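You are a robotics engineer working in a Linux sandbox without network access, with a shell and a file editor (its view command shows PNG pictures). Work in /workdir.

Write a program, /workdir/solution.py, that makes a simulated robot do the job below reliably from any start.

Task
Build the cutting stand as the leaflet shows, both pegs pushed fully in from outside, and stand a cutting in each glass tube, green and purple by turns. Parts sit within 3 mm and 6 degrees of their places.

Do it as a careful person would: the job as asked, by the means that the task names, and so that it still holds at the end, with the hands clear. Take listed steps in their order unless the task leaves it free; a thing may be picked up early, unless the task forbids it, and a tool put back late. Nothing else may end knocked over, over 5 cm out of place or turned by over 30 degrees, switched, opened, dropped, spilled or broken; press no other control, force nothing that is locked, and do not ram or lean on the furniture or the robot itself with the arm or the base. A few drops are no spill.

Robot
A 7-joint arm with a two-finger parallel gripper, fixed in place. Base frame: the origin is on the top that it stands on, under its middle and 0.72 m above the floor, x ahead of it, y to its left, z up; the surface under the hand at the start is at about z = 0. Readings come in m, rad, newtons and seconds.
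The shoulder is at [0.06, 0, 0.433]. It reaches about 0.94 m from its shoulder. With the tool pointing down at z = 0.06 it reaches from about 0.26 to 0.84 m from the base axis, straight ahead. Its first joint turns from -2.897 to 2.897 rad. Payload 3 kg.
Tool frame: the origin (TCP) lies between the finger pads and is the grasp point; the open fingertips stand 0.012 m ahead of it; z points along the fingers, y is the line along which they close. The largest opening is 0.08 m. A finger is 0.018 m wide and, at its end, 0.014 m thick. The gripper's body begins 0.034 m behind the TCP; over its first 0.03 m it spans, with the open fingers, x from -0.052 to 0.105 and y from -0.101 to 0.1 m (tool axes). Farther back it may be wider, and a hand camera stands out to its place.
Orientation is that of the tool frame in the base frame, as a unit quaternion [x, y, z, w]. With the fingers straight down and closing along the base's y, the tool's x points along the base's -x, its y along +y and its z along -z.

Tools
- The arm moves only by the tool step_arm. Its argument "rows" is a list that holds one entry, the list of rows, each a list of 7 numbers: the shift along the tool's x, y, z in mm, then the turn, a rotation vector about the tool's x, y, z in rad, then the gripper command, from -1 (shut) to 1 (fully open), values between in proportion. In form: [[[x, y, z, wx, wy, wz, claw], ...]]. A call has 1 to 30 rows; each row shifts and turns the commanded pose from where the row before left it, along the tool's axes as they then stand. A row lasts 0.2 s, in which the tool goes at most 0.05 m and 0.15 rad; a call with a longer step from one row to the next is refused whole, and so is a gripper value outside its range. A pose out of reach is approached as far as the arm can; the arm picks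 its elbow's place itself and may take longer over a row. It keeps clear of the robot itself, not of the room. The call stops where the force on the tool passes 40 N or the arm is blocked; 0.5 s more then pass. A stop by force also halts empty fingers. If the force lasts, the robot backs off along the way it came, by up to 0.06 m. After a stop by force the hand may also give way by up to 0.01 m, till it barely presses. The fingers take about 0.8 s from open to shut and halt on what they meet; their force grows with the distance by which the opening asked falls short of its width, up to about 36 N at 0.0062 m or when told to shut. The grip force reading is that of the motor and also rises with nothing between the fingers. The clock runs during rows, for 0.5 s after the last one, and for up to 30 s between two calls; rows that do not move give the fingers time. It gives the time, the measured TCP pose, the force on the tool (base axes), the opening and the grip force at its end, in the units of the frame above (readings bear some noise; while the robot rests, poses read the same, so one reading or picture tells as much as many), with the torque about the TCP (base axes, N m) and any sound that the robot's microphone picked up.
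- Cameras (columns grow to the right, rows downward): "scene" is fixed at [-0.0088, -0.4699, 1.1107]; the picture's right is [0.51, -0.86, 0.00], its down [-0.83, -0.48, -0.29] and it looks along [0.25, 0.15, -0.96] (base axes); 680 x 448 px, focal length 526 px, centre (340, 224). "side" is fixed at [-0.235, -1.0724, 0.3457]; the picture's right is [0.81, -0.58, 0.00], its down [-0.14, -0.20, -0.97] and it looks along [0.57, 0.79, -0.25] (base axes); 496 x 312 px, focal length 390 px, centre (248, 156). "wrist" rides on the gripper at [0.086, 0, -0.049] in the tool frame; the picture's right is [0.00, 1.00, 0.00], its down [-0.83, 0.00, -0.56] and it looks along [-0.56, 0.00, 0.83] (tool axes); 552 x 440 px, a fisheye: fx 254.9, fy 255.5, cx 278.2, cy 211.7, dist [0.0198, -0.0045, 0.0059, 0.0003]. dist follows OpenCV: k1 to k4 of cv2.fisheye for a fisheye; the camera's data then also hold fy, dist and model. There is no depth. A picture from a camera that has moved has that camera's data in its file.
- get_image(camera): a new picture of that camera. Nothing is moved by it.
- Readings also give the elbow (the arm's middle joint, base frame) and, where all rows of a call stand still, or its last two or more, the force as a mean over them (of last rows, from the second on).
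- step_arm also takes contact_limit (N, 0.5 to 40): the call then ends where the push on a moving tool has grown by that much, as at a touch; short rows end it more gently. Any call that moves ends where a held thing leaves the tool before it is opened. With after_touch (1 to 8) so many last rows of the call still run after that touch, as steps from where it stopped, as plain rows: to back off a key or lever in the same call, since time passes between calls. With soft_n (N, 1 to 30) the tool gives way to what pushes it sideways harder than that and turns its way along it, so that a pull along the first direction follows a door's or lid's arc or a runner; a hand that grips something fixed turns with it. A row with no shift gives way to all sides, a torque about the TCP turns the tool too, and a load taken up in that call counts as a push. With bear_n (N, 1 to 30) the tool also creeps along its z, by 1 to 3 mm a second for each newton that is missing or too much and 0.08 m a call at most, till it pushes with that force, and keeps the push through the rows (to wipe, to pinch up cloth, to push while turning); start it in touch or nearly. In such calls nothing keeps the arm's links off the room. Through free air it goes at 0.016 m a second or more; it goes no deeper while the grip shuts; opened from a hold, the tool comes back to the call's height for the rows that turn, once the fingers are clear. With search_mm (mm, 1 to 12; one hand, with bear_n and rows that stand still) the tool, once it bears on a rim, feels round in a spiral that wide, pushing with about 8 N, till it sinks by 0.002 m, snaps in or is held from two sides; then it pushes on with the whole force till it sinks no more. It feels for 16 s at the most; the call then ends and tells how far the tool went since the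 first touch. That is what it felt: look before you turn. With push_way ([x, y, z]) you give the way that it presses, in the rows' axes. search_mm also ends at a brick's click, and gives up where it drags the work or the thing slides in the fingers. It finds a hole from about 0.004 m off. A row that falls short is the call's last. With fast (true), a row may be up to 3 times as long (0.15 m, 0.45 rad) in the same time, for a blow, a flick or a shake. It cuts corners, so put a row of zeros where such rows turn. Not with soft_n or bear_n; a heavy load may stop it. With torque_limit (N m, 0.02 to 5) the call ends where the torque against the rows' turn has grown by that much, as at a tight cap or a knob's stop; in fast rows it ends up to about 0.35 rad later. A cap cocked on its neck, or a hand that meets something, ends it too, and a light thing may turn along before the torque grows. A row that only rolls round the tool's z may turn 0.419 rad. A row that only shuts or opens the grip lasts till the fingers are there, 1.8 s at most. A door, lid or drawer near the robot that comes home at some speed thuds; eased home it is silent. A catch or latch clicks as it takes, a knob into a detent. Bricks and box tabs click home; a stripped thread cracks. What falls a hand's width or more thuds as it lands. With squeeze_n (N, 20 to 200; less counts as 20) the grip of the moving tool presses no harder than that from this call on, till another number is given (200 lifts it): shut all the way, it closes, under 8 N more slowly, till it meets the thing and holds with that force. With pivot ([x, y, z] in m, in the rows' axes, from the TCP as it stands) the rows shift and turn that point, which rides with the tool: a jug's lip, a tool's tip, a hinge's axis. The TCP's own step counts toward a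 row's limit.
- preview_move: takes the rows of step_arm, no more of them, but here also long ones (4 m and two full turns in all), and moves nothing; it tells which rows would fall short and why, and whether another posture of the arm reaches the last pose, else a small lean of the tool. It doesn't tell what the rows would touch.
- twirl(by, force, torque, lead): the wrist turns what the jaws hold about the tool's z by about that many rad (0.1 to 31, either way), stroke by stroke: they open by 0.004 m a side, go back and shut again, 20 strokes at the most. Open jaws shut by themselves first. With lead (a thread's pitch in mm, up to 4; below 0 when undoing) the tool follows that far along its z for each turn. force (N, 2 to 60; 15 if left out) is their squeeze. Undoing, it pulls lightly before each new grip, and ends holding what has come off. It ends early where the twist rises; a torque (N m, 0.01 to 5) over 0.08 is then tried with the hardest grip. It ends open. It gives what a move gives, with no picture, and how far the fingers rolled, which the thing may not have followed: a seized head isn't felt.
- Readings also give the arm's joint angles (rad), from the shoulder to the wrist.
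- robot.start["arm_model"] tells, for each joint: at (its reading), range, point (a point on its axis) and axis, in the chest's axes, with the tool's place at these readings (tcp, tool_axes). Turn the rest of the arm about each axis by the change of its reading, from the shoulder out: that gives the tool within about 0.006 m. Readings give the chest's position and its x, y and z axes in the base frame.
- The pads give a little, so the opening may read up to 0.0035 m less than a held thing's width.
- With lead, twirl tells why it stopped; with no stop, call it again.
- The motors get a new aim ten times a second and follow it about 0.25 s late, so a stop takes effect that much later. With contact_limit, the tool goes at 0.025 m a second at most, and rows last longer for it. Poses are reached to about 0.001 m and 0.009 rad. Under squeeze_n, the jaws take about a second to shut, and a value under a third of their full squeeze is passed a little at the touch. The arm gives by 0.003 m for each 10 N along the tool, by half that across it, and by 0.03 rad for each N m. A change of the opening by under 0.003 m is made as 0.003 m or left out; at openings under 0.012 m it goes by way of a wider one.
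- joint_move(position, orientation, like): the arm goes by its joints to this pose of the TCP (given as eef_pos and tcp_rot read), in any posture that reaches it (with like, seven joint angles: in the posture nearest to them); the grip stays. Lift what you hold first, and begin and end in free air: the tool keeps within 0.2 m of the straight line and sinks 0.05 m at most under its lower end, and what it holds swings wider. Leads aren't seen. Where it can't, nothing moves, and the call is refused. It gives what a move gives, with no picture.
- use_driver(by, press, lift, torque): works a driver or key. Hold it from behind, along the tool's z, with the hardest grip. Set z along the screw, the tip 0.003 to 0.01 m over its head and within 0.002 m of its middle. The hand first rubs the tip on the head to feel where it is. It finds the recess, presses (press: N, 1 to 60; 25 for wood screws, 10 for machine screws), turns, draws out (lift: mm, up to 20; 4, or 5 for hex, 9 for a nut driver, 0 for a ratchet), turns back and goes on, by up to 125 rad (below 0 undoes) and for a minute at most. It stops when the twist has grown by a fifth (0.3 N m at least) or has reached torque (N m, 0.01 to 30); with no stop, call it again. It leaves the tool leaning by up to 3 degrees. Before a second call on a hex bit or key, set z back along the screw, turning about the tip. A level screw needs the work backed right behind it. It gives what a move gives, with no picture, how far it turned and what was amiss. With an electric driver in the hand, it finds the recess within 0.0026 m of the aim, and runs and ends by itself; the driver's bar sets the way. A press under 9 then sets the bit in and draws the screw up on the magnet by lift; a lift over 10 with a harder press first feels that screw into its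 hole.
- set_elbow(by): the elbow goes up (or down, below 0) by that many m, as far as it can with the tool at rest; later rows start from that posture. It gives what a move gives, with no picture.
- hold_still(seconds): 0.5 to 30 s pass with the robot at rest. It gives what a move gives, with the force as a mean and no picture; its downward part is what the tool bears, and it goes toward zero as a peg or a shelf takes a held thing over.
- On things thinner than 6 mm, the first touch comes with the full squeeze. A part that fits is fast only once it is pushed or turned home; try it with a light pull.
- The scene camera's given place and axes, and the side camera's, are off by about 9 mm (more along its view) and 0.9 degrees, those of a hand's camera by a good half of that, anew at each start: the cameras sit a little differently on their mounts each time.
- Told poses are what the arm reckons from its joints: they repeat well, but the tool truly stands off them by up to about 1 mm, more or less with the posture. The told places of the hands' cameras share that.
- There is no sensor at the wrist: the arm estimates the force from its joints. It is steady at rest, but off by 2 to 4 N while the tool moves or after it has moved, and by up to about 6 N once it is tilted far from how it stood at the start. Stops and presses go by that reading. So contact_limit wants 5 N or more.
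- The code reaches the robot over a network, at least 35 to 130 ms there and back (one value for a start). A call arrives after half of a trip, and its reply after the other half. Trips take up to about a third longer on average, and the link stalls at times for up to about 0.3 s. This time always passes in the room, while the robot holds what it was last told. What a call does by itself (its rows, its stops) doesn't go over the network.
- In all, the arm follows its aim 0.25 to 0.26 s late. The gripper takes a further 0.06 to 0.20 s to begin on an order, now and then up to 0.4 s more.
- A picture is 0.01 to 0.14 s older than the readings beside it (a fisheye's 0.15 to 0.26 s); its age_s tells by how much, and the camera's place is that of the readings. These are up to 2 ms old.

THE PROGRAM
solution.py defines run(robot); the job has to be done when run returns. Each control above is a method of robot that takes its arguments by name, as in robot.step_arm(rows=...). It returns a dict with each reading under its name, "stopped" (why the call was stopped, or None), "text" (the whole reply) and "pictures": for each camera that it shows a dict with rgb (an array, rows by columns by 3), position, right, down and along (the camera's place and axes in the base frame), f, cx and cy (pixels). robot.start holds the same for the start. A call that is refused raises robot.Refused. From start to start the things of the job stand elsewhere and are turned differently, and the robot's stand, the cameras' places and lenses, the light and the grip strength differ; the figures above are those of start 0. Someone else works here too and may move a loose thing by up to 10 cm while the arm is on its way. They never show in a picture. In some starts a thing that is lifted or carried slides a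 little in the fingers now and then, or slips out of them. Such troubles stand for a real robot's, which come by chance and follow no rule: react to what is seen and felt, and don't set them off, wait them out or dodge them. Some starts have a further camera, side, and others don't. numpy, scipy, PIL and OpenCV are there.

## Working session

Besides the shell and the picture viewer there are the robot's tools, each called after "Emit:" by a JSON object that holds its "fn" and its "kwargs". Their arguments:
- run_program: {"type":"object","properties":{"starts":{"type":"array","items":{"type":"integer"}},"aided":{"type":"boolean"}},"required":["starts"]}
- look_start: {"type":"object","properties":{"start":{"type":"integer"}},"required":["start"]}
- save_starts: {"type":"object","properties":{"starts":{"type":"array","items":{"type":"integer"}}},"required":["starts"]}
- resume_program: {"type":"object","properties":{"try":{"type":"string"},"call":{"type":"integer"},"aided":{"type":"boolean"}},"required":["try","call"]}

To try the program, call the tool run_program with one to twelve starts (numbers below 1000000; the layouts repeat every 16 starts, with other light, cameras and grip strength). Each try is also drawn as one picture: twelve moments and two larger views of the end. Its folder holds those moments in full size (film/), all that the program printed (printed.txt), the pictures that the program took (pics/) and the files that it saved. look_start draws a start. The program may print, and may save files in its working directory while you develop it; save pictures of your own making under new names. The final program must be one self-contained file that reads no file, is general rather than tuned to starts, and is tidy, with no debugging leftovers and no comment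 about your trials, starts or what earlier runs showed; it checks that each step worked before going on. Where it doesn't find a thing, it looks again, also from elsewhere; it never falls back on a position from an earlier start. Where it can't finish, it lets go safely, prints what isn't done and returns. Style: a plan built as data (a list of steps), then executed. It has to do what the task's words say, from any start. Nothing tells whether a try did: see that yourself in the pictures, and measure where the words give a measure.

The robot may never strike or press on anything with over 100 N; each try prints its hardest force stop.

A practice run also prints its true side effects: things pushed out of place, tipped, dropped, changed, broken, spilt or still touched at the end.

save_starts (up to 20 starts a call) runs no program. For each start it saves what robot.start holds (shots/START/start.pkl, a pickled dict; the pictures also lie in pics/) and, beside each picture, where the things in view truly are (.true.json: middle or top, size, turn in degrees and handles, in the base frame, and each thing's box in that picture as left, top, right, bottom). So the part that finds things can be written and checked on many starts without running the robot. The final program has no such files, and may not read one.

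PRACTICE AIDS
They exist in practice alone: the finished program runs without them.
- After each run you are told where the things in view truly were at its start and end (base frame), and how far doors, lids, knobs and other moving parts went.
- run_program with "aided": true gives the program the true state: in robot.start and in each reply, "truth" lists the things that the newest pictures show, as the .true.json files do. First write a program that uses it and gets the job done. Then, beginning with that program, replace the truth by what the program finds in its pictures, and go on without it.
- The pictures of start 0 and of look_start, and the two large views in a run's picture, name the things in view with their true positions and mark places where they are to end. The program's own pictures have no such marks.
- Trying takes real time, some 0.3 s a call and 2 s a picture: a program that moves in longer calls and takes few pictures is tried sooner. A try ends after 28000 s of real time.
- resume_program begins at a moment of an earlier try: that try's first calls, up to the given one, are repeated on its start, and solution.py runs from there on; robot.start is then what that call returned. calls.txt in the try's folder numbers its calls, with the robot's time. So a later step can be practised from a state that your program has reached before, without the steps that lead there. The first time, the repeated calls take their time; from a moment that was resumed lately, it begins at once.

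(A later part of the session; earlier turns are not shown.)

Emit:
{"fn": "run_program", "kwargs": {"starts": [20000,20001,20004,20006,20011,20013,20018,20023,20028,20030,20031,20021]}}

```text
start 20000: the program ran to its end; ended at 2149 s after 1084 calls; force stops 0; side effects: none; picture: runs/054_start20000/film.png
truly, at the start (base frame, m): cutting stand base middle [0.212, -0.216, 0.011], turned -61.0 degrees; stand end middle [0.382, 0.046, 0.067], turned -90.0 degrees; cross peg middle [0.185, 0.048, 0.015], turned 119.0 degrees; stand end middle [0.302, 0.046, 0.067], turned -90.0 degrees; cross peg middle [0.23, 0.048, 0.015], turned 119.0 degrees; lower rail middle [0.298, 0.136, 0.02], turned 0.0 degrees; top rail middle [0.298, 0.223, 0.02], turned 0.0 degrees; glass tube middle [0.215, -0.44, 0.066], turned -90.0 degrees; mint cutting middle [0.332, -0.44, 0.086], turned -90.0 degrees; glass tube middle [0.215, -0.49, 0.066], turned -90.0 degrees; inch plant cutting middle [0.436, -0.568, 0.013], turned -71.0 degrees; glass tube middle [0.215, -0.54, 0.066], turned -90.0 degrees; mint cutting middle [0.332, -0.49, 0.086], turned -90.0 degrees; glass tube middle [0.215, -0.59, 0.066], turned -90.0 degrees; inch plant cutting middle [0.24, -0.696, 0.008], turned 79.0 degrees; glass tube middle [0.215, -0.64, 0.066], turned -90.0 degrees
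truly, at the end (base frame, m): cutting stand base middle [0.289, -0.154, 0.011], turned -91.0 degrees; stand end middle [0.286, -0.272, 0.063], turned -91.0 degrees; cross peg middle [0.286, -0.274, 0.106], turned 179.0 degrees; stand end middle [0.29, -0.036, 0.063], turned -91.0 degrees; cross peg middle [0.29, -0.033, 0.106], turned 89.0 degrees; lower rail middle [0.288, -0.154, 0.051], turned -91.0 degrees; top rail middle [0.289, -0.154, 0.093], turned -91.0 degrees; glass tube middle [0.287, -0.193, 0.075], turned 73.0 degrees; mint cutting middle [0.283, -0.233, 0.102], turned 50.0 degrees; glass tube middle [0.288, -0.153, 0.075], turned -19.0 degrees; inch plant cutting middle [0.284, -0.191, 0.102], turned 38.0 degrees; glass tube middle [0.287, -0.233, 0.075], turned -31.0 degrees; mint cutting middle [0.286, -0.073, 0.102], turned 25.0 degrees; glass tube middle [0.289, -0.113, 0.075], turned 104.0 degrees; inch plant cutting middle [0.288, -0.118, 0.102], turned -119.0 degrees; glass tube middle [0.29, -0.073, 0.075], turned 137.0 degrees
4 messages; last: green cutting in tube 3: the green cutting can't be brought to its place | The stand is built, with a cutting in each tube. real 2400

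start 20001: the program ran to its end; ended at 1054 s after 628 calls; force stops 0; side effects: none; picture: runs/054_start20001/film.png
truly, at the start (base frame, m): cutting stand base middle [0.556, 0.071, 0.011], turned 50.0 degrees; stand end middle [0.293, -0.028, 0.067], turned 32.0 degrees; cross peg middle [0.396, -0.196, 0.015], turned -119.0 degrees; stand end middle [0.335, -0.096, 0.067], turned 32.0 degrees; cross peg middle [0.372, -0.158, 0.015], turned -119.0 degrees; lower rail middle [0.261, -0.148, 0.02], turned 122.0 degrees; top rail middle [0.187, -0.194, 0.02], turned 122.0 degrees; glass tube middle [0.689, 0.216, 0.066], turned 45.0 degrees; mint cutting middle [0.545, 0.285, 0.009], turned 15.0 degrees; glass tube middle [0.725, 0.251, 0.066], turned 45.0 degrees; inch plant cutting middle [0.652, 0.485, 0.011], turned -51.0 degrees; glass tube middle [0.76, 0.287, 0.066], turned 45.0 degrees; mint cutting middle [0.642, 0.334, 0.086], turned 45.0 degrees; glass tube middle [0.795, 0.322, 0.066], turned 45.0 degrees; inch plant cutting middle [0.697, 0.424, 0.056], turned -171.0 degrees; glass tube middle [0.831, 0.357, 0.066], turned 45.0 degrees
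truly, at the end (base frame, m): cutting stand base middle [0.478, 0.016, 0.011], turned 52.0 degrees; stand end middle [0.405, -0.077, 0.063], turned 52.0 degrees; cross peg middle [0.404, -0.079, 0.106], turned -129.0 degrees; stand end middle [0.551, 0.108, 0.063], turned -128.0 degrees; cross peg middle [0.553, 0.111, 0.106], turned -121.0 degrees; lower rail middle [0.478, 0.016, 0.051], turned -128.0 degrees; top rail middle [0.478, 0.016, 0.093], turned -128.0 degrees; glass tube middle [0.503, 0.048, 0.075], turned -8.0 degrees; mint cutting middle [0.479, 0.012, 0.102], turned 35.0 degrees; glass tube middle [0.528, 0.079, 0.075], turned 159.0 degrees; inch plant cutting middle [0.45, -0.013, 0.102], turned 114.0 degrees; glass tube middle [0.479, 0.017, 0.075], turned -67.0 degrees; mint cutting middle [0.525, 0.081, 0.102], turned 117.0 degrees; glass tube middle [0.453, -0.015, 0.075], turned 52.0 degrees; inch plant cutting middle [0.501, 0.043, 0.102], turned -157.0 degrees; glass tube middle [0.429, -0.047, 0.075], turned 67.0 degrees
1 messages; last: The stand is built, with a cutting in each tube. real 1332

start 20004: the program ran to its end; ended at 983 s after 566 calls; force stops 0; side effects: none; picture: runs/054_start20004/film.png
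truly, at the start (base frame, m): cutting stand base middle [0.334, 0.34, 0.011], turned 100.0 degrees; stand end middle [0.185, 0.098, 0.067], turned 92.0 degrees; cross peg middle [0.382, 0.103, 0.015], turned -59.0 degrees; stand end middle [0.265, 0.101, 0.067], turned 92.0 degrees; cross peg middle [0.337, 0.102, 0.015], turned -59.0 degrees; lower rail middle [0.272, 0.011, 0.02], turned -178.0 degrees; top rail middle [0.275, -0.076, 0.02], turned -178.0 degrees; glass tube middle [0.335, 0.59, 0.066], turned 90.0 degrees; mint cutting middle [0.226, 0.624, 0.071], turned -142.0 degrees; glass tube middle [0.335, 0.64, 0.066], turned 90.0 degrees; inch plant cutting middle [0.136, 0.747, 0.012], turned -63.0 degrees; glass tube middle [0.335, 0.69, 0.066], turned 90.0 degrees; mint cutting middle [0.221, 0.642, 0.086], turned 93.0 degrees; glass tube middle [0.335, 0.74, 0.066], turned 90.0 degrees; inch plant cutting middle [0.218, 0.789, 0.086], turned 90.0 degrees; glass tube middle [0.335, 0.79, 0.066], turned 90.0 degrees
truly, at the end (base frame, m): cutting stand base middle [0.334, 0.336, 0.011], turned 100.0 degrees; stand end middle [0.355, 0.22, 0.063], turned 100.0 degrees; cross peg middle [0.355, 0.218, 0.106], turned -79.0 degrees; stand end middle [0.314, 0.452, 0.063], turned 100.0 degrees; cross peg middle [0.313, 0.455, 0.106], turned 99.0 degrees; lower rail middle [0.334, 0.336, 0.051], turned -80.0 degrees; top rail middle [0.334, 0.336, 0.093], turned -80.0 degrees; glass tube middle [0.319, 0.414, 0.075], turned -152.0 degrees; mint cutting middle [0.344, 0.257, 0.102], turned 79.0 degrees; glass tube middle [0.334, 0.337, 0.075], turned 40.0 degrees; inch plant cutting middle [0.324, 0.375, 0.102], turned -116.0 degrees; glass tube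 middle [0.327, 0.375, 0.075], turned -13.0 degrees; mint cutting middle [0.316, 0.416, 0.102], turned 144.0 degrees; glass tube middle [0.342, 0.297, 0.075], turned 70.0 degrees; inch plant cutting middle [0.339, 0.295, 0.102], turned 87.0 degrees; glass tube middle [0.348, 0.258, 0.075], turned 100.0 degrees
1 messages; last: The stand is built, with a cutting in each tube. real 1242

start 20006: the program ran to its end; ended at 1355 s after 756 calls; force stops 0; side effects: none; picture: runs/054_start20006/film.png
truly, at the start (base frame, m): cutting stand base middle [0.314, 0.353, 0.011], turned 82.0 degrees; stand end middle [0.196, 0.102, 0.067], turned 94.0 degrees; cross peg middle [0.392, 0.113, 0.015], turned -57.0 degrees; stand end middle [0.275, 0.107, 0.067], turned 94.0 degrees; cross peg middle [0.347, 0.11, 0.015], turned -57.0 degrees; lower rail middle [0.286, 0.017, 0.02], turned -176.0 degrees; top rail middle [0.291, -0.07, 0.02], turned -176.0 degrees; glass tube middle [0.338, 0.603, 0.066], turned 91.0 degrees; mint cutting middle [0.192, 0.564, 0.013], turned 66.0 degrees; glass tube middle [0.337, 0.653, 0.066], turned 91.0 degrees; inch plant cutting middle [0.269, 0.783, 0.012], turned -165.0 degrees; glass tube middle [0.336, 0.703, 0.066], turned 91.0 degrees; mint cutting middle [0.071, 0.669, 0.013], turned -105.0 degrees; glass tube middle [0.335, 0.753, 0.066], turned 91.0 degrees; inch plant cutting middle [0.131, 0.83, 0.008], turned -52.0 degrees; glass tube middle [0.334, 0.803, 0.066], turned 91.0 degrees
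truly, at the end (base frame, m): cutting stand base middle [0.312, 0.337, 0.011], turned 82.0 degrees; stand end middle [0.294, 0.219, 0.063], turned 82.0 degrees; cross peg middle [0.294, 0.217, 0.106], turned -97.0 degrees; stand end middle [0.328, 0.453, 0.063], turned 82.0 degrees; cross peg middle [0.329, 0.456, 0.106], turned 79.0 degrees; lower rail middle [0.311, 0.336, 0.051], turned -98.0 degrees; top rail middle [0.311, 0.336, 0.093], turned -98.0 degrees; glass tube middle [0.311, 0.337, 0.075], turned -38.0 degrees; mint cutting middle [0.303, 0.253, 0.102], turned 99.0 degrees; glass tube middle [0.323, 0.414, 0.075], turned 16.0 degrees; inch plant cutting middle [0.306, 0.292, 0.102], turned -168.0 degrees; glass tube middle [0.318, 0.376, 0.075], turned 97.0 degrees; mint cutting middle [0.307, 0.339, 0.102], turned 133.0 degrees; glass tube middle [0.305, 0.296, 0.075], turned -113.0 degrees; inch plant cutting middle [0.321, 0.376, 0.102], turned 54.0 degrees; glass tube middle [0.299, 0.256, 0.075], turned 96.0 degrees
1 messages; last: The stand is built, with a cutting in each tube. real 1637

start 20011: the program ran to its end; ended at 1284 s after 720 calls; force stops 0; side effects: cs cutting3 broken; picture: runs/054_start20011/film.png
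truly, at the start (base frame, m): cutting stand base middle [0.319, 0.381, 0.011], turned 86.0 degrees; stand end middle [0.198, 0.142, 0.067], turned 85.0 degrees; cross peg middle [0.394, 0.122, 0.015], turned -66.0 degrees; stand end middle [0.278, 0.134, 0.067], turned 85.0 degrees; cross peg middle [0.35, 0.126, 0.015], turned -66.0 degrees; lower rail middle [0.274, 0.044, 0.02], turned 175.0 degrees; top rail middle [0.266, -0.043, 0.02], turned 175.0 degrees; glass tube middle [0.336, 0.591, 0.066], turned 92.0 degrees; mint cutting middle [0.219, 0.587, 0.086], turned 92.0 degrees; glass tube middle [0.334, 0.641, 0.066], turned 92.0 degrees; inch plant cutting middle [0.214, 0.736, 0.086], turned 92.0 degrees; glass tube middle [0.332, 0.691, 0.066], turned 92.0 degrees; mint cutting middle [0.217, 0.637, 0.086], turned 92.0 degrees; glass tube middle [0.331, 0.741, 0.066], turned 92.0 degrees; inch plant cutting middle [0.291, 0.772, 0.012], turned 177.0 degrees; glass tube middle [0.329, 0.791, 0.066], turned 92.0 degrees
truly, at the end (base frame, m): cutting stand base middle [0.309, 0.36, 0.011], turned 103.0 degrees; stand end middle [0.337, 0.246, 0.063], turned 103.0 degrees; cross peg middle [0.337, 0.243, 0.106], turned -77.0 degrees; stand end middle [0.282, 0.475, 0.063], turned 104.0 degrees; cross peg middle [0.281, 0.479, 0.106], turned 115.0 degrees; lower rail middle [0.309, 0.361, 0.051], turned -77.0 degrees; top rail middle [0.309, 0.361, 0.093], turned -77.0 degrees; glass tube middle [0.301, 0.4, 0.075], turned -17.0 degrees; mint cutting middle [0.295, 0.437, 0.102], turned -94.0 degrees; glass tube middle [0.291, 0.439, 0.075], turned -11.0 degrees; inch plant cutting middle [0.298, 0.396, 0.102], turned 137.0 degrees; glass tube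 middle [0.309, 0.361, 0.075], turned -62.0 degrees; mint cutting middle [0.312, 0.355, 0.102], turned -155.0 degrees; glass tube middle [0.319, 0.322, 0.075], turned 164.0 degrees; inch plant cutting middle [0.318, 0.318, 0.104], turned 172.0 degrees; glass tube middle [0.327, 0.283, 0.075], turned -46.0 degrees
2 messages; last: purple cutting in tube 4: the purple cutting is hard to get at | The stand is built, with a cutting in each tube. real 1541

start 20013: the program ran to its end; ended at 1231 s after 710 calls; force stops 0; side effects: none; picture: runs/054_start20013/film.png
truly, at the start (base frame, m): cutting stand base middle [0.341, 0.35, 0.011], turned 90.0 degrees; stand end middle [0.194, 0.112, 0.067], turned 93.0 degrees; cross peg middle [0.391, 0.121, 0.015], turned -58.0 degrees; stand end middle [0.274, 0.116, 0.067], turned 93.0 degrees; cross peg middle [0.346, 0.118, 0.015], turned -58.0 degrees; lower rail middle [0.283, 0.026, 0.02], turned -177.0 degrees; top rail middle [0.287, -0.061, 0.02], turned -177.0 degrees; glass tube middle [0.335, 0.59, 0.066], turned 90.0 degrees; mint cutting middle [0.242, 0.573, 0.013], turned -23.0 degrees; glass tube middle [0.335, 0.64, 0.066], turned 90.0 degrees; inch plant cutting middle [0.127, 0.76, 0.012], turned -166.0 degrees; glass tube middle [0.335, 0.69, 0.066], turned 90.0 degrees; mint cutting middle [0.131, 0.606, 0.014], turned -19.0 degrees; glass tube middle [0.335, 0.74, 0.066], turned 90.0 degrees; inch plant cutting middle [0.23, 0.819, 0.013], turned 39.0 degrees; glass tube middle [0.335, 0.79, 0.066], turned 90.0 degrees
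truly, at the end (base frame, m): cutting stand base middle [0.341, 0.348, 0.011], turned 90.0 degrees; stand end middle [0.34, 0.229, 0.063], turned 90.0 degrees; cross peg middle [0.34, 0.227, 0.106], turned -79.0 degrees; stand end middle [0.341, 0.465, 0.063], turned 90.0 degrees; cross peg middle [0.341, 0.468, 0.106], turned -115.0 degrees; lower rail middle [0.341, 0.347, 0.051], turned -90.0 degrees; top rail middle [0.341, 0.347, 0.093], turned -90.0 degrees; glass tube middle [0.342, 0.387, 0.075], turned -76.0 degrees; mint cutting middle [0.342, 0.423, 0.102], turned -89.0 degrees; glass tube middle [0.341, 0.347, 0.075], turned -15.0 degrees; inch plant cutting middle [0.337, 0.387, 0.102], turned 66.0 degrees; glass tube middle [0.341, 0.427, 0.075], turned 15.0 degrees; mint cutting middle [0.338, 0.266, 0.102], turned -94.0 degrees; glass tube middle [0.34, 0.306, 0.075], turned 60.0 degrees; inch plant cutting middle [0.336, 0.305, 0.103], turned -175.0 degrees; glass tube middle [0.34, 0.267, 0.075], turned -61.0 degrees
4 messages; last: purple cutting in tube 4: the purple cutting slipped out of the fingers | The stand is built, with a cutting in each tube. real 1461

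start 20018: the program ran to its end; ended at 1394 s after 747 calls; force stops 0; side effects: none; picture: runs/054_start20018/film.png
truly, at the start (base frame, m): cutting stand base middle [0.241, -0.281, 0.011], turned -89.0 degrees; stand end middle [0.365, -0.058, 0.067], turned -88.0 degrees; cross peg middle [0.168, -0.065, 0.015], turned 122.0 degrees; stand end middle [0.285, -0.061, 0.067], turned -88.0 degrees; cross peg middle [0.213, -0.063, 0.015], turned 122.0 degrees; lower rail middle [0.277, 0.028, 0.02], turned 2.0 degrees; top rail middle [0.273, 0.115, 0.02], turned 2.0 degrees; glass tube middle [0.22, -0.56, 0.066], turned -93.0 degrees; mint cutting middle [0.308, -0.546, 0.013], turned 121.0 degrees; glass tube middle [0.217, -0.61, 0.066], turned -93.0 degrees; inch plant cutting middle [0.28, -0.743, 0.012], turned -5.0 degrees; glass tube middle [0.214, -0.66, 0.066], turned -93.0 degrees; mint cutting middle [0.334, -0.617, 0.086], turned -93.0 degrees; glass tube middle [0.211, -0.71, 0.066], turned -93.0 degrees; inch plant cutting middle [0.383, -0.792, 0.013], turned 152.0 degrees; glass tube middle [0.208, -0.76, 0.066], turned -93.0 degrees
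truly, at the end (base frame, m): cutting stand base middle [0.259, -0.283, 0.011], turned -100.0 degrees; stand end middle [0.237, -0.399, 0.063], turned 80.0 degrees; cross peg middle [0.237, -0.402, 0.106], turned -80.0 degrees; stand end middle [0.281, -0.167, 0.063], turned -100.0 degrees; cross peg middle [0.281, -0.164, 0.106], turned 84.0 degrees; lower rail middle [0.259, -0.283, 0.051], turned -101.0 degrees; top rail middle [0.259, -0.283, 0.093], turned -101.0 degrees; glass tube middle [0.273, -0.204, 0.075], turned 109.0 degrees; mint cutting middle [0.273, -0.208, 0.102], turned -95.0 degrees; glass tube middle [0.259, -0.282, 0.075], turned 76.0 degrees; inch plant cutting middle [0.249, -0.321, 0.102], turned -149.0 degrees; glass tube middle [0.245, -0.361, 0.075], turned -98.0 degrees; mint cutting middle [0.248, -0.359, 0.102], turned 47.0 degrees; glass tube middle [0.252, -0.322, 0.075], turned 88.0 degrees; inch plant cutting middle [0.263, -0.246, 0.102], turned -135.0 degrees; glass tube middle [0.266, -0.243, 0.075], turned -160.0 degrees
1 messages; last: The stand is built, with a cutting in each tube. real 1669

start 20023: the program ran to its end; ended at 404 s after 251 calls; force stops 0; side effects: cs tube3 is still touched; picture: runs/054_start20023/film.png
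truly, at the start (base frame, m): cutting stand base middle [0.346, 0.053, 0.011], turned -139.0 degrees; stand end middle [0.613, 0.14, 0.067], turned -137.0 degrees; cross peg middle [0.48, 0.286, 0.015], turned 72.0 degrees; stand end middle [0.559, 0.199, 0.067], turned -137.0 degrees; cross peg middle [0.511, 0.252, 0.015], turned 72.0 degrees; lower rail middle [0.621, 0.264, 0.02], turned -47.0 degrees; top rail middle [0.685, 0.323, 0.02], turned -47.0 degrees; glass tube middle [0.194, -0.12, 0.066], turned -135.0 degrees; mint cutting middle [0.36, -0.255, 0.013], turned -139.0 degrees; glass tube middle [0.158, -0.156, 0.066], turned -135.0 degrees; inch plant cutting middle [0.171, -0.309, 0.086], turned -135.0 degrees; glass tube middle [0.123, -0.191, 0.066], turned -135.0 degrees; mint cutting middle [0.305, -0.313, 0.013], turned 174.0 degrees; glass tube middle [0.088, -0.226, 0.066], turned -135.0 degrees; inch plant cutting middle [0.1, -0.327, 0.013], turned 129.0 degrees; glass tube middle [0.053, -0.262, 0.066], turned -135.0 degrees
truly, at the end (base frame, m): cutting stand base middle [0.361, 0.044, 0.011], turned -116.0 degrees; stand end middle [0.412, 0.15, 0.063], turned -116.0 degrees; cross peg middle [0.309, -0.065, 0.106], turned -116.0 degrees; stand end middle [0.31, -0.063, 0.063], turned 64.0 degrees; cross peg middle [0.413, 0.153, 0.106], turned -106.0 degrees; lower rail middle [0.36, 0.043, 0.051], turned -116.0 degrees; top rail middle [0.361, 0.043, 0.093], turned -116.0 degrees; glass tube middle [0.194, -0.12, 0.066], turned -135.0 degrees; mint cutting middle [0.36, -0.255, 0.013], turned -139.0 degrees; glass tube middle [0.158, -0.156, 0.066], turned -135.0 degrees; inch plant cutting middle [0.171, -0.309, 0.086],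 turned -135.0 degrees; glass tube middle [0.123, -0.191, 0.066], turned -135.0 degrees; mint cutting middle [0.305, -0.313, 0.013], turned 174.0 degrees; glass tube middle [0.088, -0.226, 0.164], turned -135.0 degrees; inch plant cutting middle [0.1, -0.327, 0.013], turned 129.0 degrees; glass tube middle [0.053, -0.262, 0.066], turned -135.0 degrees
16 messages; last: tube 5 in the stand: no free way for the arm | _Rec(robot))
    ~~~~^^^^^^^^^^^^^
  File "solution.py", line 2875, in run
    failed = work_through(stage, builder)
  File "solution.py", line 2859, in work_through
    checkpoint(builder, step)  # dev
    ~~~~~~~~~~^^^^^^^^^^^^^^^
  File "solution.py", line 2908, in checkpoint
    if len(_OUT) > _CAP: raise RuntimeError('cap')
                         ^^^^^^^^^^^^^^^^^^^^^^^^^
RuntimeError: cap
 real 625

start 20028: the program ran to its end; ended at 1054 s after 640 calls; force stops 0; side effects: none; picture: runs/054_start20028/film.png
truly, at the start (base frame, m): cutting stand base middle [0.328, 0.378, 0.011], turned 76.0 degrees; stand end middle [0.218, 0.131, 0.067], turned 85.0 degrees; cross peg middle [0.414, 0.115, 0.015], turned -65.0 degrees; stand end middle [0.297, 0.125, 0.067], turned 85.0 degrees; cross peg middle [0.369, 0.118, 0.015], turned -65.0 degrees; lower rail middle [0.295, 0.035, 0.02], turned 175.0 degrees; top rail middle [0.288, -0.052, 0.02], turned 175.0 degrees; glass tube middle [0.335, 0.59, 0.066], turned 90.0 degrees; mint cutting middle [0.13, 0.462, 0.009], turned 138.0 degrees; glass tube middle [0.335, 0.64, 0.066], turned 90.0 degrees; inch plant cutting middle [0.143, 0.684, 0.027], turned 169.0 degrees; glass tube middle [0.335, 0.69, 0.066], turned 90.0 degrees; mint cutting middle [0.132, 0.669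, 0.013], turned 129.0 degrees; glass tube middle [0.335, 0.74, 0.066], turned 90.0 degrees; inch plant cutting middle [0.178, 0.84, 0.013], turned -50.0 degrees; glass tube middle [0.335, 0.79, 0.066], turned 90.0 degrees
truly, at the end (base frame, m): cutting stand base middle [0.343, 0.367, 0.011], turned 71.0 degrees; stand end middle [0.304, 0.255, 0.063], turned 71.0 degrees; cross peg middle [0.303, 0.253, 0.106], turned -111.0 degrees; stand end middle [0.382, 0.478, 0.063], turned 71.0 degrees; cross peg middle [0.382, 0.48, 0.106], turned 58.0 degrees; lower rail middle [0.343, 0.367, 0.051], turned -109.0 degrees; top rail middle [0.343, 0.367, 0.093], turned -109.0 degrees; glass tube middle [0.356, 0.405, 0.075], turned -124.0 degrees; mint cutting middle [0.338, 0.366, 0.102], turned 153.0 degrees; glass tube middle [0.343, 0.367, 0.075], turned -48.0 degrees; inch plant cutting middle [0.334, 0.328, 0.102], turned 62.0 degrees; glass tube middle [0.37, 0.443, 0.075], turned 52.0 degrees; mint cutting middle [0.315, 0.295, 0.102], turned 98.0 degrees; glass tube middle [0.33, 0.329, 0.075], turned 179.0 degrees; inch plant cutting middle [0.354, 0.408, 0.102], turned 122.0 degrees; glass tube middle [0.317, 0.291, 0.075], turned -94.0 degrees
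1 messages; last: The stand is built, with a cutting in each tube. real 1267

start 20030: the program ran to its end; ended at 1315 s after 750 calls; force stops 0; side effects: none; picture: runs/054_start20030/film.png
truly, at the start (base frame, m): cutting stand base middle [0.337, 0.39, 0.011], turned 65.0 degrees; stand end middle [0.227, 0.131, 0.067], turned 85.0 degrees; cross peg middle [0.423, 0.112, 0.015], turned -66.0 degrees; stand end middle [0.306, 0.124, 0.067], turned 85.0 degrees; cross peg middle [0.378, 0.116, 0.015], turned -66.0 degrees; lower rail middle [0.303, 0.034, 0.02], turned 175.0 degrees; top rail middle [0.295, -0.053, 0.02], turned 175.0 degrees; glass tube middle [0.335, 0.59, 0.066], turned 90.0 degrees; mint cutting middle [0.213, 0.55, 0.013], turned 81.0 degrees; glass tube middle [0.335, 0.64, 0.066], turned 90.0 degrees; inch plant cutting middle [0.218, 0.74, 0.086], turned 90.0 degrees; glass tube middle [0.335, 0.69, 0.066], turned 90.0 degrees; mint cutting middle [0.218, 0.64, 0.086], turned 90.0 degrees; glass tube middle [0.335, 0.74, 0.066], turned 90.0 degrees; inch plant cutting middle [0.05, 0.758, 0.008], turned -125.0 degrees; glass tube middle [0.335, 0.79, 0.066], turned 90.0 degrees
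truly, at the end (base frame, m): cutting stand base middle [0.343, 0.404, 0.011], turned 65.0 degrees; stand end middle [0.293, 0.296, 0.063], turned 65.0 degrees; cross peg middle [0.292, 0.294, 0.106], turned -114.0 degrees; stand end middle [0.391, 0.511, 0.063], turned 65.0 degrees; cross peg middle [0.392, 0.513, 0.106], turned -78.0 degrees; lower rail middle [0.342, 0.404, 0.051], turned -115.0 degrees; top rail middle [0.342, 0.403, 0.093], turned -115.0 degrees; glass tube middle [0.375, 0.476, 0.075], turned -159.0 degrees; mint cutting middle [0.309, 0.334, 0.102], turned 98.0 degrees; glass tube middle [0.358, 0.441, 0.075], turned 172.0 degrees; inch plant cutting middle [0.356, 0.444, 0.102], turned 111.0 degrees; glass tube middle [0.342, 0.404, 0.075], turned 51.0 degrees; mint cutting middle [0.377, 0.479, 0.102], turned 106.0 degrees; glass tube middle [0.326, 0.367, 0.075], turned 82.0 degrees; inch plant cutting middle [0.328, 0.372, 0.102], turned 29.0 degrees; glass tube middle [0.309, 0.33, 0.075], turned 64.0 degrees
2 messages; last: tube 5 in the stand: the tube doesn't sit right | The stand is built, with a cutting in each tube. real 1630

start 20031: the program ran to its end; ended at 1339 s after 769 calls; force stops 0; side effects: none; picture: runs/054_start20031/film.png
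truly, at the start (base frame, m): cutting stand base middle [0.213, -0.324, 0.011], turned -74.0 degrees; stand end middle [0.353, -0.068, 0.067], turned -91.0 degrees; cross peg middle [0.156, -0.064, 0.015], turned 119.0 degrees; stand end middle [0.273, -0.067, 0.067], turned -91.0 degrees; cross peg middle [0.201, -0.065, 0.015], turned 119.0 degrees; lower rail middle [0.269, 0.023, 0.02], turned -1.0 degrees; top rail middle [0.269, 0.11, 0.02], turned -1.0 degrees; glass tube middle [0.215, -0.54, 0.066], turned -90.0 degrees; mint cutting middle [0.37, -0.472, 0.013], turned 176.0 degrees; glass tube middle [0.215, -0.59, 0.066], turned -90.0 degrees; inch plant cutting middle [0.332, -0.689, 0.086], turned -90.0 degrees; glass tube middle [0.215, -0.64, 0.066], turned -90.0 degrees; mint cutting middle [0.462, -0.597, 0.014], turned 11.0 degrees; glass tube middle [0.215, -0.69, 0.066], turned -90.0 degrees; inch plant cutting middle [0.394, -0.772, 0.012], turned -85.0 degrees; glass tube middle [0.215, -0.74, 0.066], turned -90.0 degrees
truly, at the end (base frame, m): cutting stand base middle [0.24, -0.271, 0.011], turned -110.0 degrees; stand end middle [0.2, -0.381, 0.063], turned 70.0 degrees; cross peg middle [0.199, -0.383, 0.106], turned -52.0 degrees; stand end middle [0.28, -0.16, 0.063], turned -110.0 degrees; cross peg middle [0.281, -0.157, 0.106], turned 70.0 degrees; lower rail middle [0.24, -0.27, 0.051], turned -110.0 degrees; top rail middle [0.24, -0.271, 0.093], turned -110.0 degrees; glass tube middle [0.267, -0.195, 0.075], turned -80.0 degrees; mint cutting middle [0.265, -0.194, 0.102], turned -80.0 degrees; glass tube middle [0.226, -0.308, 0.075], turned -124.0 degrees; inch plant cutting middle [0.224, -0.306, 0.102], turned -133.0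 degrees; glass tube middle [0.254, -0.232, 0.075], turned 10.0 degrees; mint cutting middle [0.211, -0.343, 0.102], turned -139.0 degrees; glass tube middle [0.24, -0.27, 0.075], turned -139.0 degrees; inch plant cutting middle [0.252, -0.231, 0.102], turned -142.0 degrees; glass tube middle [0.212, -0.345, 0.075], turned -80.0 degrees
1 messages; last: The stand is built, with a cutting in each tube. real 1579

start 20021: the program ran to its end; ended at 1026 s after 614 calls; force stops 0; side effects: none; picture: runs/054_start20021/film.png
truly, at the start (base frame, m): cutting stand base middle [0.409, -0.316, 0.011], turned -1.0 degrees; stand end middle [0.187, -0.194, 0.067], turned 1.0 degrees; cross peg middle [0.189, -0.391, 0.015], turned -150.0 degrees; stand end middle [0.188, -0.274, 0.067], turned 1.0 degrees; cross peg middle [0.188, -0.346, 0.015], turned -150.0 degrees; lower rail middle [0.098, -0.281, 0.02], turned 91.0 degrees; top rail middle [0.011, -0.282, 0.02], turned 91.0 degrees; glass tube middle [0.64, -0.335, 0.066], turned 0.0 degrees; mint cutting middle [0.59, -0.231, 0.014], turned 22.0 degrees; glass tube middle [0.69, -0.335, 0.066], turned 0.0 degrees; inch plant cutting middle [0.789, -0.218, 0.086], turned 0.0 degrees; glass tube middle [0.74, -0.335, 0.066], turned 0.0 degrees; mint cutting middle [0.639, -0.135, 0.014], turned -106.0 degrees; glass tube middle [0.79, -0.335, 0.066], turned 0.0 degrees; inch plant cutting middle [0.839, -0.218, 0.086], turned 0.0 degrees; glass tube middle [0.84, -0.335, 0.066], turned 0.0 degrees
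truly, at the end (base frame, m): cutting stand base middle [0.406, -0.316, 0.011], turned -1.0 degrees; stand end middle [0.287, -0.314, 0.063], turned -1.0 degrees; cross peg middle [0.285, -0.314, 0.106], turned -176.0 degrees; stand end middle [0.523, -0.319, 0.063], turned -1.0 degrees; cross peg middle [0.526, -0.319, 0.106], turned 157.0 degrees; lower rail middle [0.405, -0.316, 0.051], turned 179.0 degrees; top rail middle [0.405, -0.316, 0.093], turned 179.0 degrees; glass tube middle [0.405, -0.316, 0.075], turned -61.0 degrees; mint cutting middle [0.487, -0.314, 0.102], turned 63.0 degrees; glass tube middle [0.486, -0.318, 0.075], turned -16.0 degrees; inch plant cutting middle [0.447, -0.313, 0.102], turned 49.0 degrees; glass tube middle [0.446, -0.317, 0.075], turned 104.0 degrees; mint cutting middle [0.329, -0.313, 0.102], turned 167.0 degrees; glass tube middle [0.364, -0.314, 0.075], turned -19.0 degrees; inch plant cutting middle [0.367, -0.312, 0.102], turned 42.0 degrees; glass tube middle [0.325, -0.314, 0.075], turned 58.0 degrees
1 messages; last: The stand is built, with a cutting in each tube. real 1293
```

```bash
cd /workdir; tail -75 runs/054_start20023/log.txt | cut -c1-220 | head -60
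```

```text
[214]     stand 0.74 84 False [366.59  54.58  21.28  -0.03   0.01  64.12] lean -0.0
[214]   before [ 0.72  0.32 -0.35]
[216]     held 0.73 15 [-0.12 -0.16  0.36 -0.03  0.06 -0.11]
[216]     stand 0.65 79 True [366.19  53.65  21.45  -0.09  -0.19  64.18] lean -1.7
[216]   inside [-7.51  0.18 -0.46]
[216]   gate 14.000000000000055 tip 0 [0. 0. 0.]
[217]       land [-0.04 -1.33]
[218]       land [ 0.48 -1.34]
[219]       land [ 0.03 -0.87]
[220]     held 0.93 11 [-0.1  -0.19  0.32 -0.03  0.08 -0.12]
[220]     stand 0.71 84 False [366.42  54.01  21.32  -0.03  -0.21  64.2 ] lean -0.0
[220]   before [-0.34  0.08 -0.33]
[222]     held 0.62 27 [-0.09 -0.18  0.35 -0.03  0.09 -0.12]
[222]     stand 0.71 83 True [363.47  48.26  21.43  -0.08  -0.22  64.35] lean -4.6
[222]   inside [-3.16 -0.03 -0.84]
[222]   gate 14.000000000000055 tip 0 [0. 0. 0.]
[223]       land [-0.04  0.28]
[224]     held 0.98 11 [-0.41 -0.18 -0.02 -0.03  0.19 -0.11]
[224]     stand 0.38 78 False [363.47  48.26  21.43  -0.08  -0.22  64.35] lean 0.0
[224]   before [-0.69 -0.04  0.64]
[226]     held 0.75 26 [-0.42 -0.22 -0.04 -0.02  0.2  -0.09]
[226]     stand 0.73 84 True [362.1   45.52  22.17  -0.05  -0.36  64.45] lean -4.6
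[226]   inside [-5.36  0.15 -0.61]
[231]     stand 0.8 312 False [361.72  44.17  21.62   0.03  -0.15  64.43] lean 0.0
[231]   sight peg Match(share=0.9070873225436491, count=17) [-8.66 -0.11 -0.07 -0.6   0.01 -0.01]
[235]     stand 0.86 132 False [361.59  43.99  21.73  -0.04   0.08  64.5 ] lean -0.0
[241]     stand 0.85 302 False [360.    44.06  21.14   0.62  -0.12  64.42] lean 0.0
[241]   sight peg Match(share=0.7910563009125846, count=21) [-1.34  0.34  0.01  0.82 -0.33 -0.93]
[241] === step tube 1 in the stand t 381.1 cpu 50
[241] take tube True (np.float64(2.0), array([  0.,   0., 102., 180., -15., 150.]))
[246] recognise tube Match(share=0.7502487025760674, count=349) [ 0.27  0.19 -0.49  0.19  0.08  0.02]
[249] width 0.0246 squeeze 26.2 off [ 0.1   0.19  0.14  0.06 -0.09  0.01]
!! tube 1 in the stand: no free way for the arm
[251] === step tube 2 in the stand t 403.6 cpu 53
!! tube 2 in the stand: no free way for the arm
[251] === step tube 3 in the stand t 403.6 cpu 54
!! tube 3 in the stand: no free way for the arm
[251] === step tube 4 in the stand t 403.6 cpu 55
!! tube 4 in the stand: no free way for the arm
[251] === step tube 5 in the stand t 403.6 cpu 56
!! tube 5 in the stand: no free way for the arm
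[251] === step tube 1 in the stand t 403.6 cpu 57
!! tube 1 in the stand: no free way for the arm
[251] === step tube 2 in the stand t 403.6 cpu 58
!! tube 2 in the stand: no free way for the arm
[251] === step tube 3 in the stand t 403.6 cpu 59
!! tube 3 in the stand: no free way for the arm
[251] === step tube 4 in the stand t 403.6 cpu 60
!! tube 4 in the stand: no free way for the arm
[251] === step tube 5 in the stand t 403.6 cpu 62
!! tube 5 in the stand: no free way for the arm
[251] === step tube 1 in the stand t 403.6 cpu 63
!! tube 1 in the stand: no free way for the arm
[251] === step tube 2 in the stand t 403.6 cpu 64
!! tube 2 in the stand: no free way for the arm
[251] === step tube 3 in the stand t 403.6 cpu 65
!! tube 3 in the stand: no free way for the arm
[251] === step tube 4 in the stand t 403.6 cpu 66
!! tube 4 in the stand: no free way for the arm
[251] === step tube 5 in the stand t 403.6 cpu 67
```

```bash
cd /workdir && grep -n "=== step .*cutting\|^!!\|width\|loosen\|sweep\|swept\|drag\|STOP\|take .*cutting\|sound" runs/054_start20011/log.txt | cut -c1-200 | awk -F'[][]' '$2>330 || /!!/' | head -70
```

```text
276:  [336] STOP row 9 touch F=[-0.8, -0.6, 0.5]
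283:[345] width 0.025 squeeze 21.0 off [-0.56  0.22  0.    0.18  0.1  -0.16]
290:  [354] STOP row 2 touch F=[-1.4, 1.0, 0.5]
292:  [355] STOP row 2: it sank and bears again, or is held from two sides; the commanded pose is now the measured one F=[-0.1, -0.5, 0.4]
298:[362] === step green cutting in tube 1 t 635.3 cpu 62
299:[362] take green cutting True (np.float64(5.2), array([  -3.75,    3.52,  112.04, -180.  ,   60.  ,  136.74]))
301:[370] take green cutting True (np.float64(5.4), array([ -5.2 ,   0.1 , 102.72, 180.  , -45.  ,  -1.05]))
303:[379] width 0.0041 squeeze 7.0 off [ 0.25 -0.44 -0.15 -0.01 -0.01  0.13]
318:[400] === step purple cutting in tube 2 t 704.1 cpu 69
319:[400] take purple cutting False (np.float64(7.7), array([   0.21,   -8.39,  120.54, -176.38,   29.95,  -85.83]))
321:[406] take purple cutting False (np.float64(7.4), array([  -0.97,   -8.24,  120.36,  174.8 ,   29.9 , -100.6 ]))
323:[413] width 0.004 squeeze 7.3 off [ 0.22 -0.75 -0.62 -0.02  0.01  0.01]
326:[435] take purple cutting True (np.float64(2.9), array([   7.13,    3.94,  113.77, -180.  ,   60.  ,   28.9 ]))
328:[441] take purple cutting True (np.float64(2.9), array([  6.95,   4.24, 113.77, 180.  ,  60.  ,  31.4 ]))
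330:[449] width 0.0043 squeeze 7.7 off [-0.09 -0.07  0.25  0.12  0.13  0.05]
346:[473] === step green cutting in tube 3 t 844.3 cpu 81
347:[473] take green cutting True (np.float64(2.6), array([  -3.98,   -3.26,  112.04, -180.  ,   60.  , -140.68]))
349:[480] take green cutting True (np.float64(4.6), array([  -4.1 ,    3.11,  112.04, -180.  ,   60.  ,  142.85]))
351:[489] width 0.0041 squeeze 6.6 off [-0.25  0.6  -0.32 -0.07 -0.34 -0.08]
368:[515] === step purple cutting in tube 4 t 912.8 cpu 87
369:[515] take purple cutting False None
371:[522] take purple cutting False None
372:[522] loosen Slide False [   7.22    0.1    10.5    -0.    -88.77 -165.28]
373:!! purple cutting in tube 4: the purple cutting is hard to get at
374:[522] === step green cutting in tube 5 t 923.9 cpu 90
375:[522] take green cutting True (np.float64(6.0), array([ -4.56,   2.05, 116.  ,  24.18,  90.  ,   0.  ]))
377:[528] take green cutting True (np.float64(6.1), array([ -4.66,   1.81, 116.  ,  21.24,  90.  ,   0.  ]))
379:[536] width 0.004 squeeze 6.3 off [ 0.24 -0.24 -0.6   0.09 -0.05  0.16]
390:  [549] STOP row 8 touch F=[-1.2, -0.7, 0.1]
391:  [550] STOP row 2 touch F=[-0.8, -0.5, 1.0]
396:[560] === step purple cutting in tube 4 t 989.1 cpu 94
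397:[560] take purple cutting False None
399:[567] take purple cutting False None
400:[567] loosen Slide False [ 51.71 142.45  10.5    0.   -88.77 130.43]
401:[570] drag board Match(share=0.9150801859770061, count=215) [331.77 691.13   0.2   -0.05  -0.16  92.12] [305.14 683.24   0.     0.     0.   108.07]
402:[572] width 0.0301 squeeze 34.6 off [-0.21 -0.14 -0.2   0.24  0.09  0.18]
405:[593] take purple cutting False (np.float64(14.2), array([  -9.35,    4.39,   26.31, -136.18,  -85.77,  -68.71]))
407:[599] take purple cutting False (np.float64(14.3), array([ -9.85,   3.58,  24.36, 124.51,  83.98, 105.04]))
409:  [607] STOP row 3: the held thing left the tool; the commanded pose is now the measured one F=[-1.8, 0.1, 2.1]
410:[607] width 0.0025 squeeze 29.2 off [-0.22  0.09 -0.52  0.02  0.02 -0.12]
413:[629] take purple cutting True (np.float64(7.4), array([  -8.39,    6.55,  105.22, -180.  ,   60.  ,  142.02]))
415:[635] take purple cutting True (np.float64(7.4), array([  -8.61,    6.26,  105.22, -180.  ,   60.  ,  143.98]))
417:[643] width 0.0036 squeeze 5.1 off [ 0.24  0.18 -0.08  0.12  0.23  0.16]
433:[669] drag board Match(share=0.9185199115687401, count=181) [309.4  679.77   0.14   0.17  -0.14 106.22] [332.14 691.06   0.     0.     0.    92.07]
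434:[671] width 0.04 squeeze 34.0 off [ 0.15 -0.29 -0.5   0.16  0.02 -0.04]
442:[686] === step green cutting in tube 1 t 1223.5 cpu 116
447:[693] === step purple cutting in tube 2 t 1233.1 cpu 118
452:[700] === step green cutting in tube 3 t 1244.4 cpu 120
457:[708] === step purple cutting in tube 4 t 1256.8 cpu 122
462:[714] === step green cutting in tube 5 t 1270.2 cpu 123
467:!! The stand is built, with a cutting in each tube.
```

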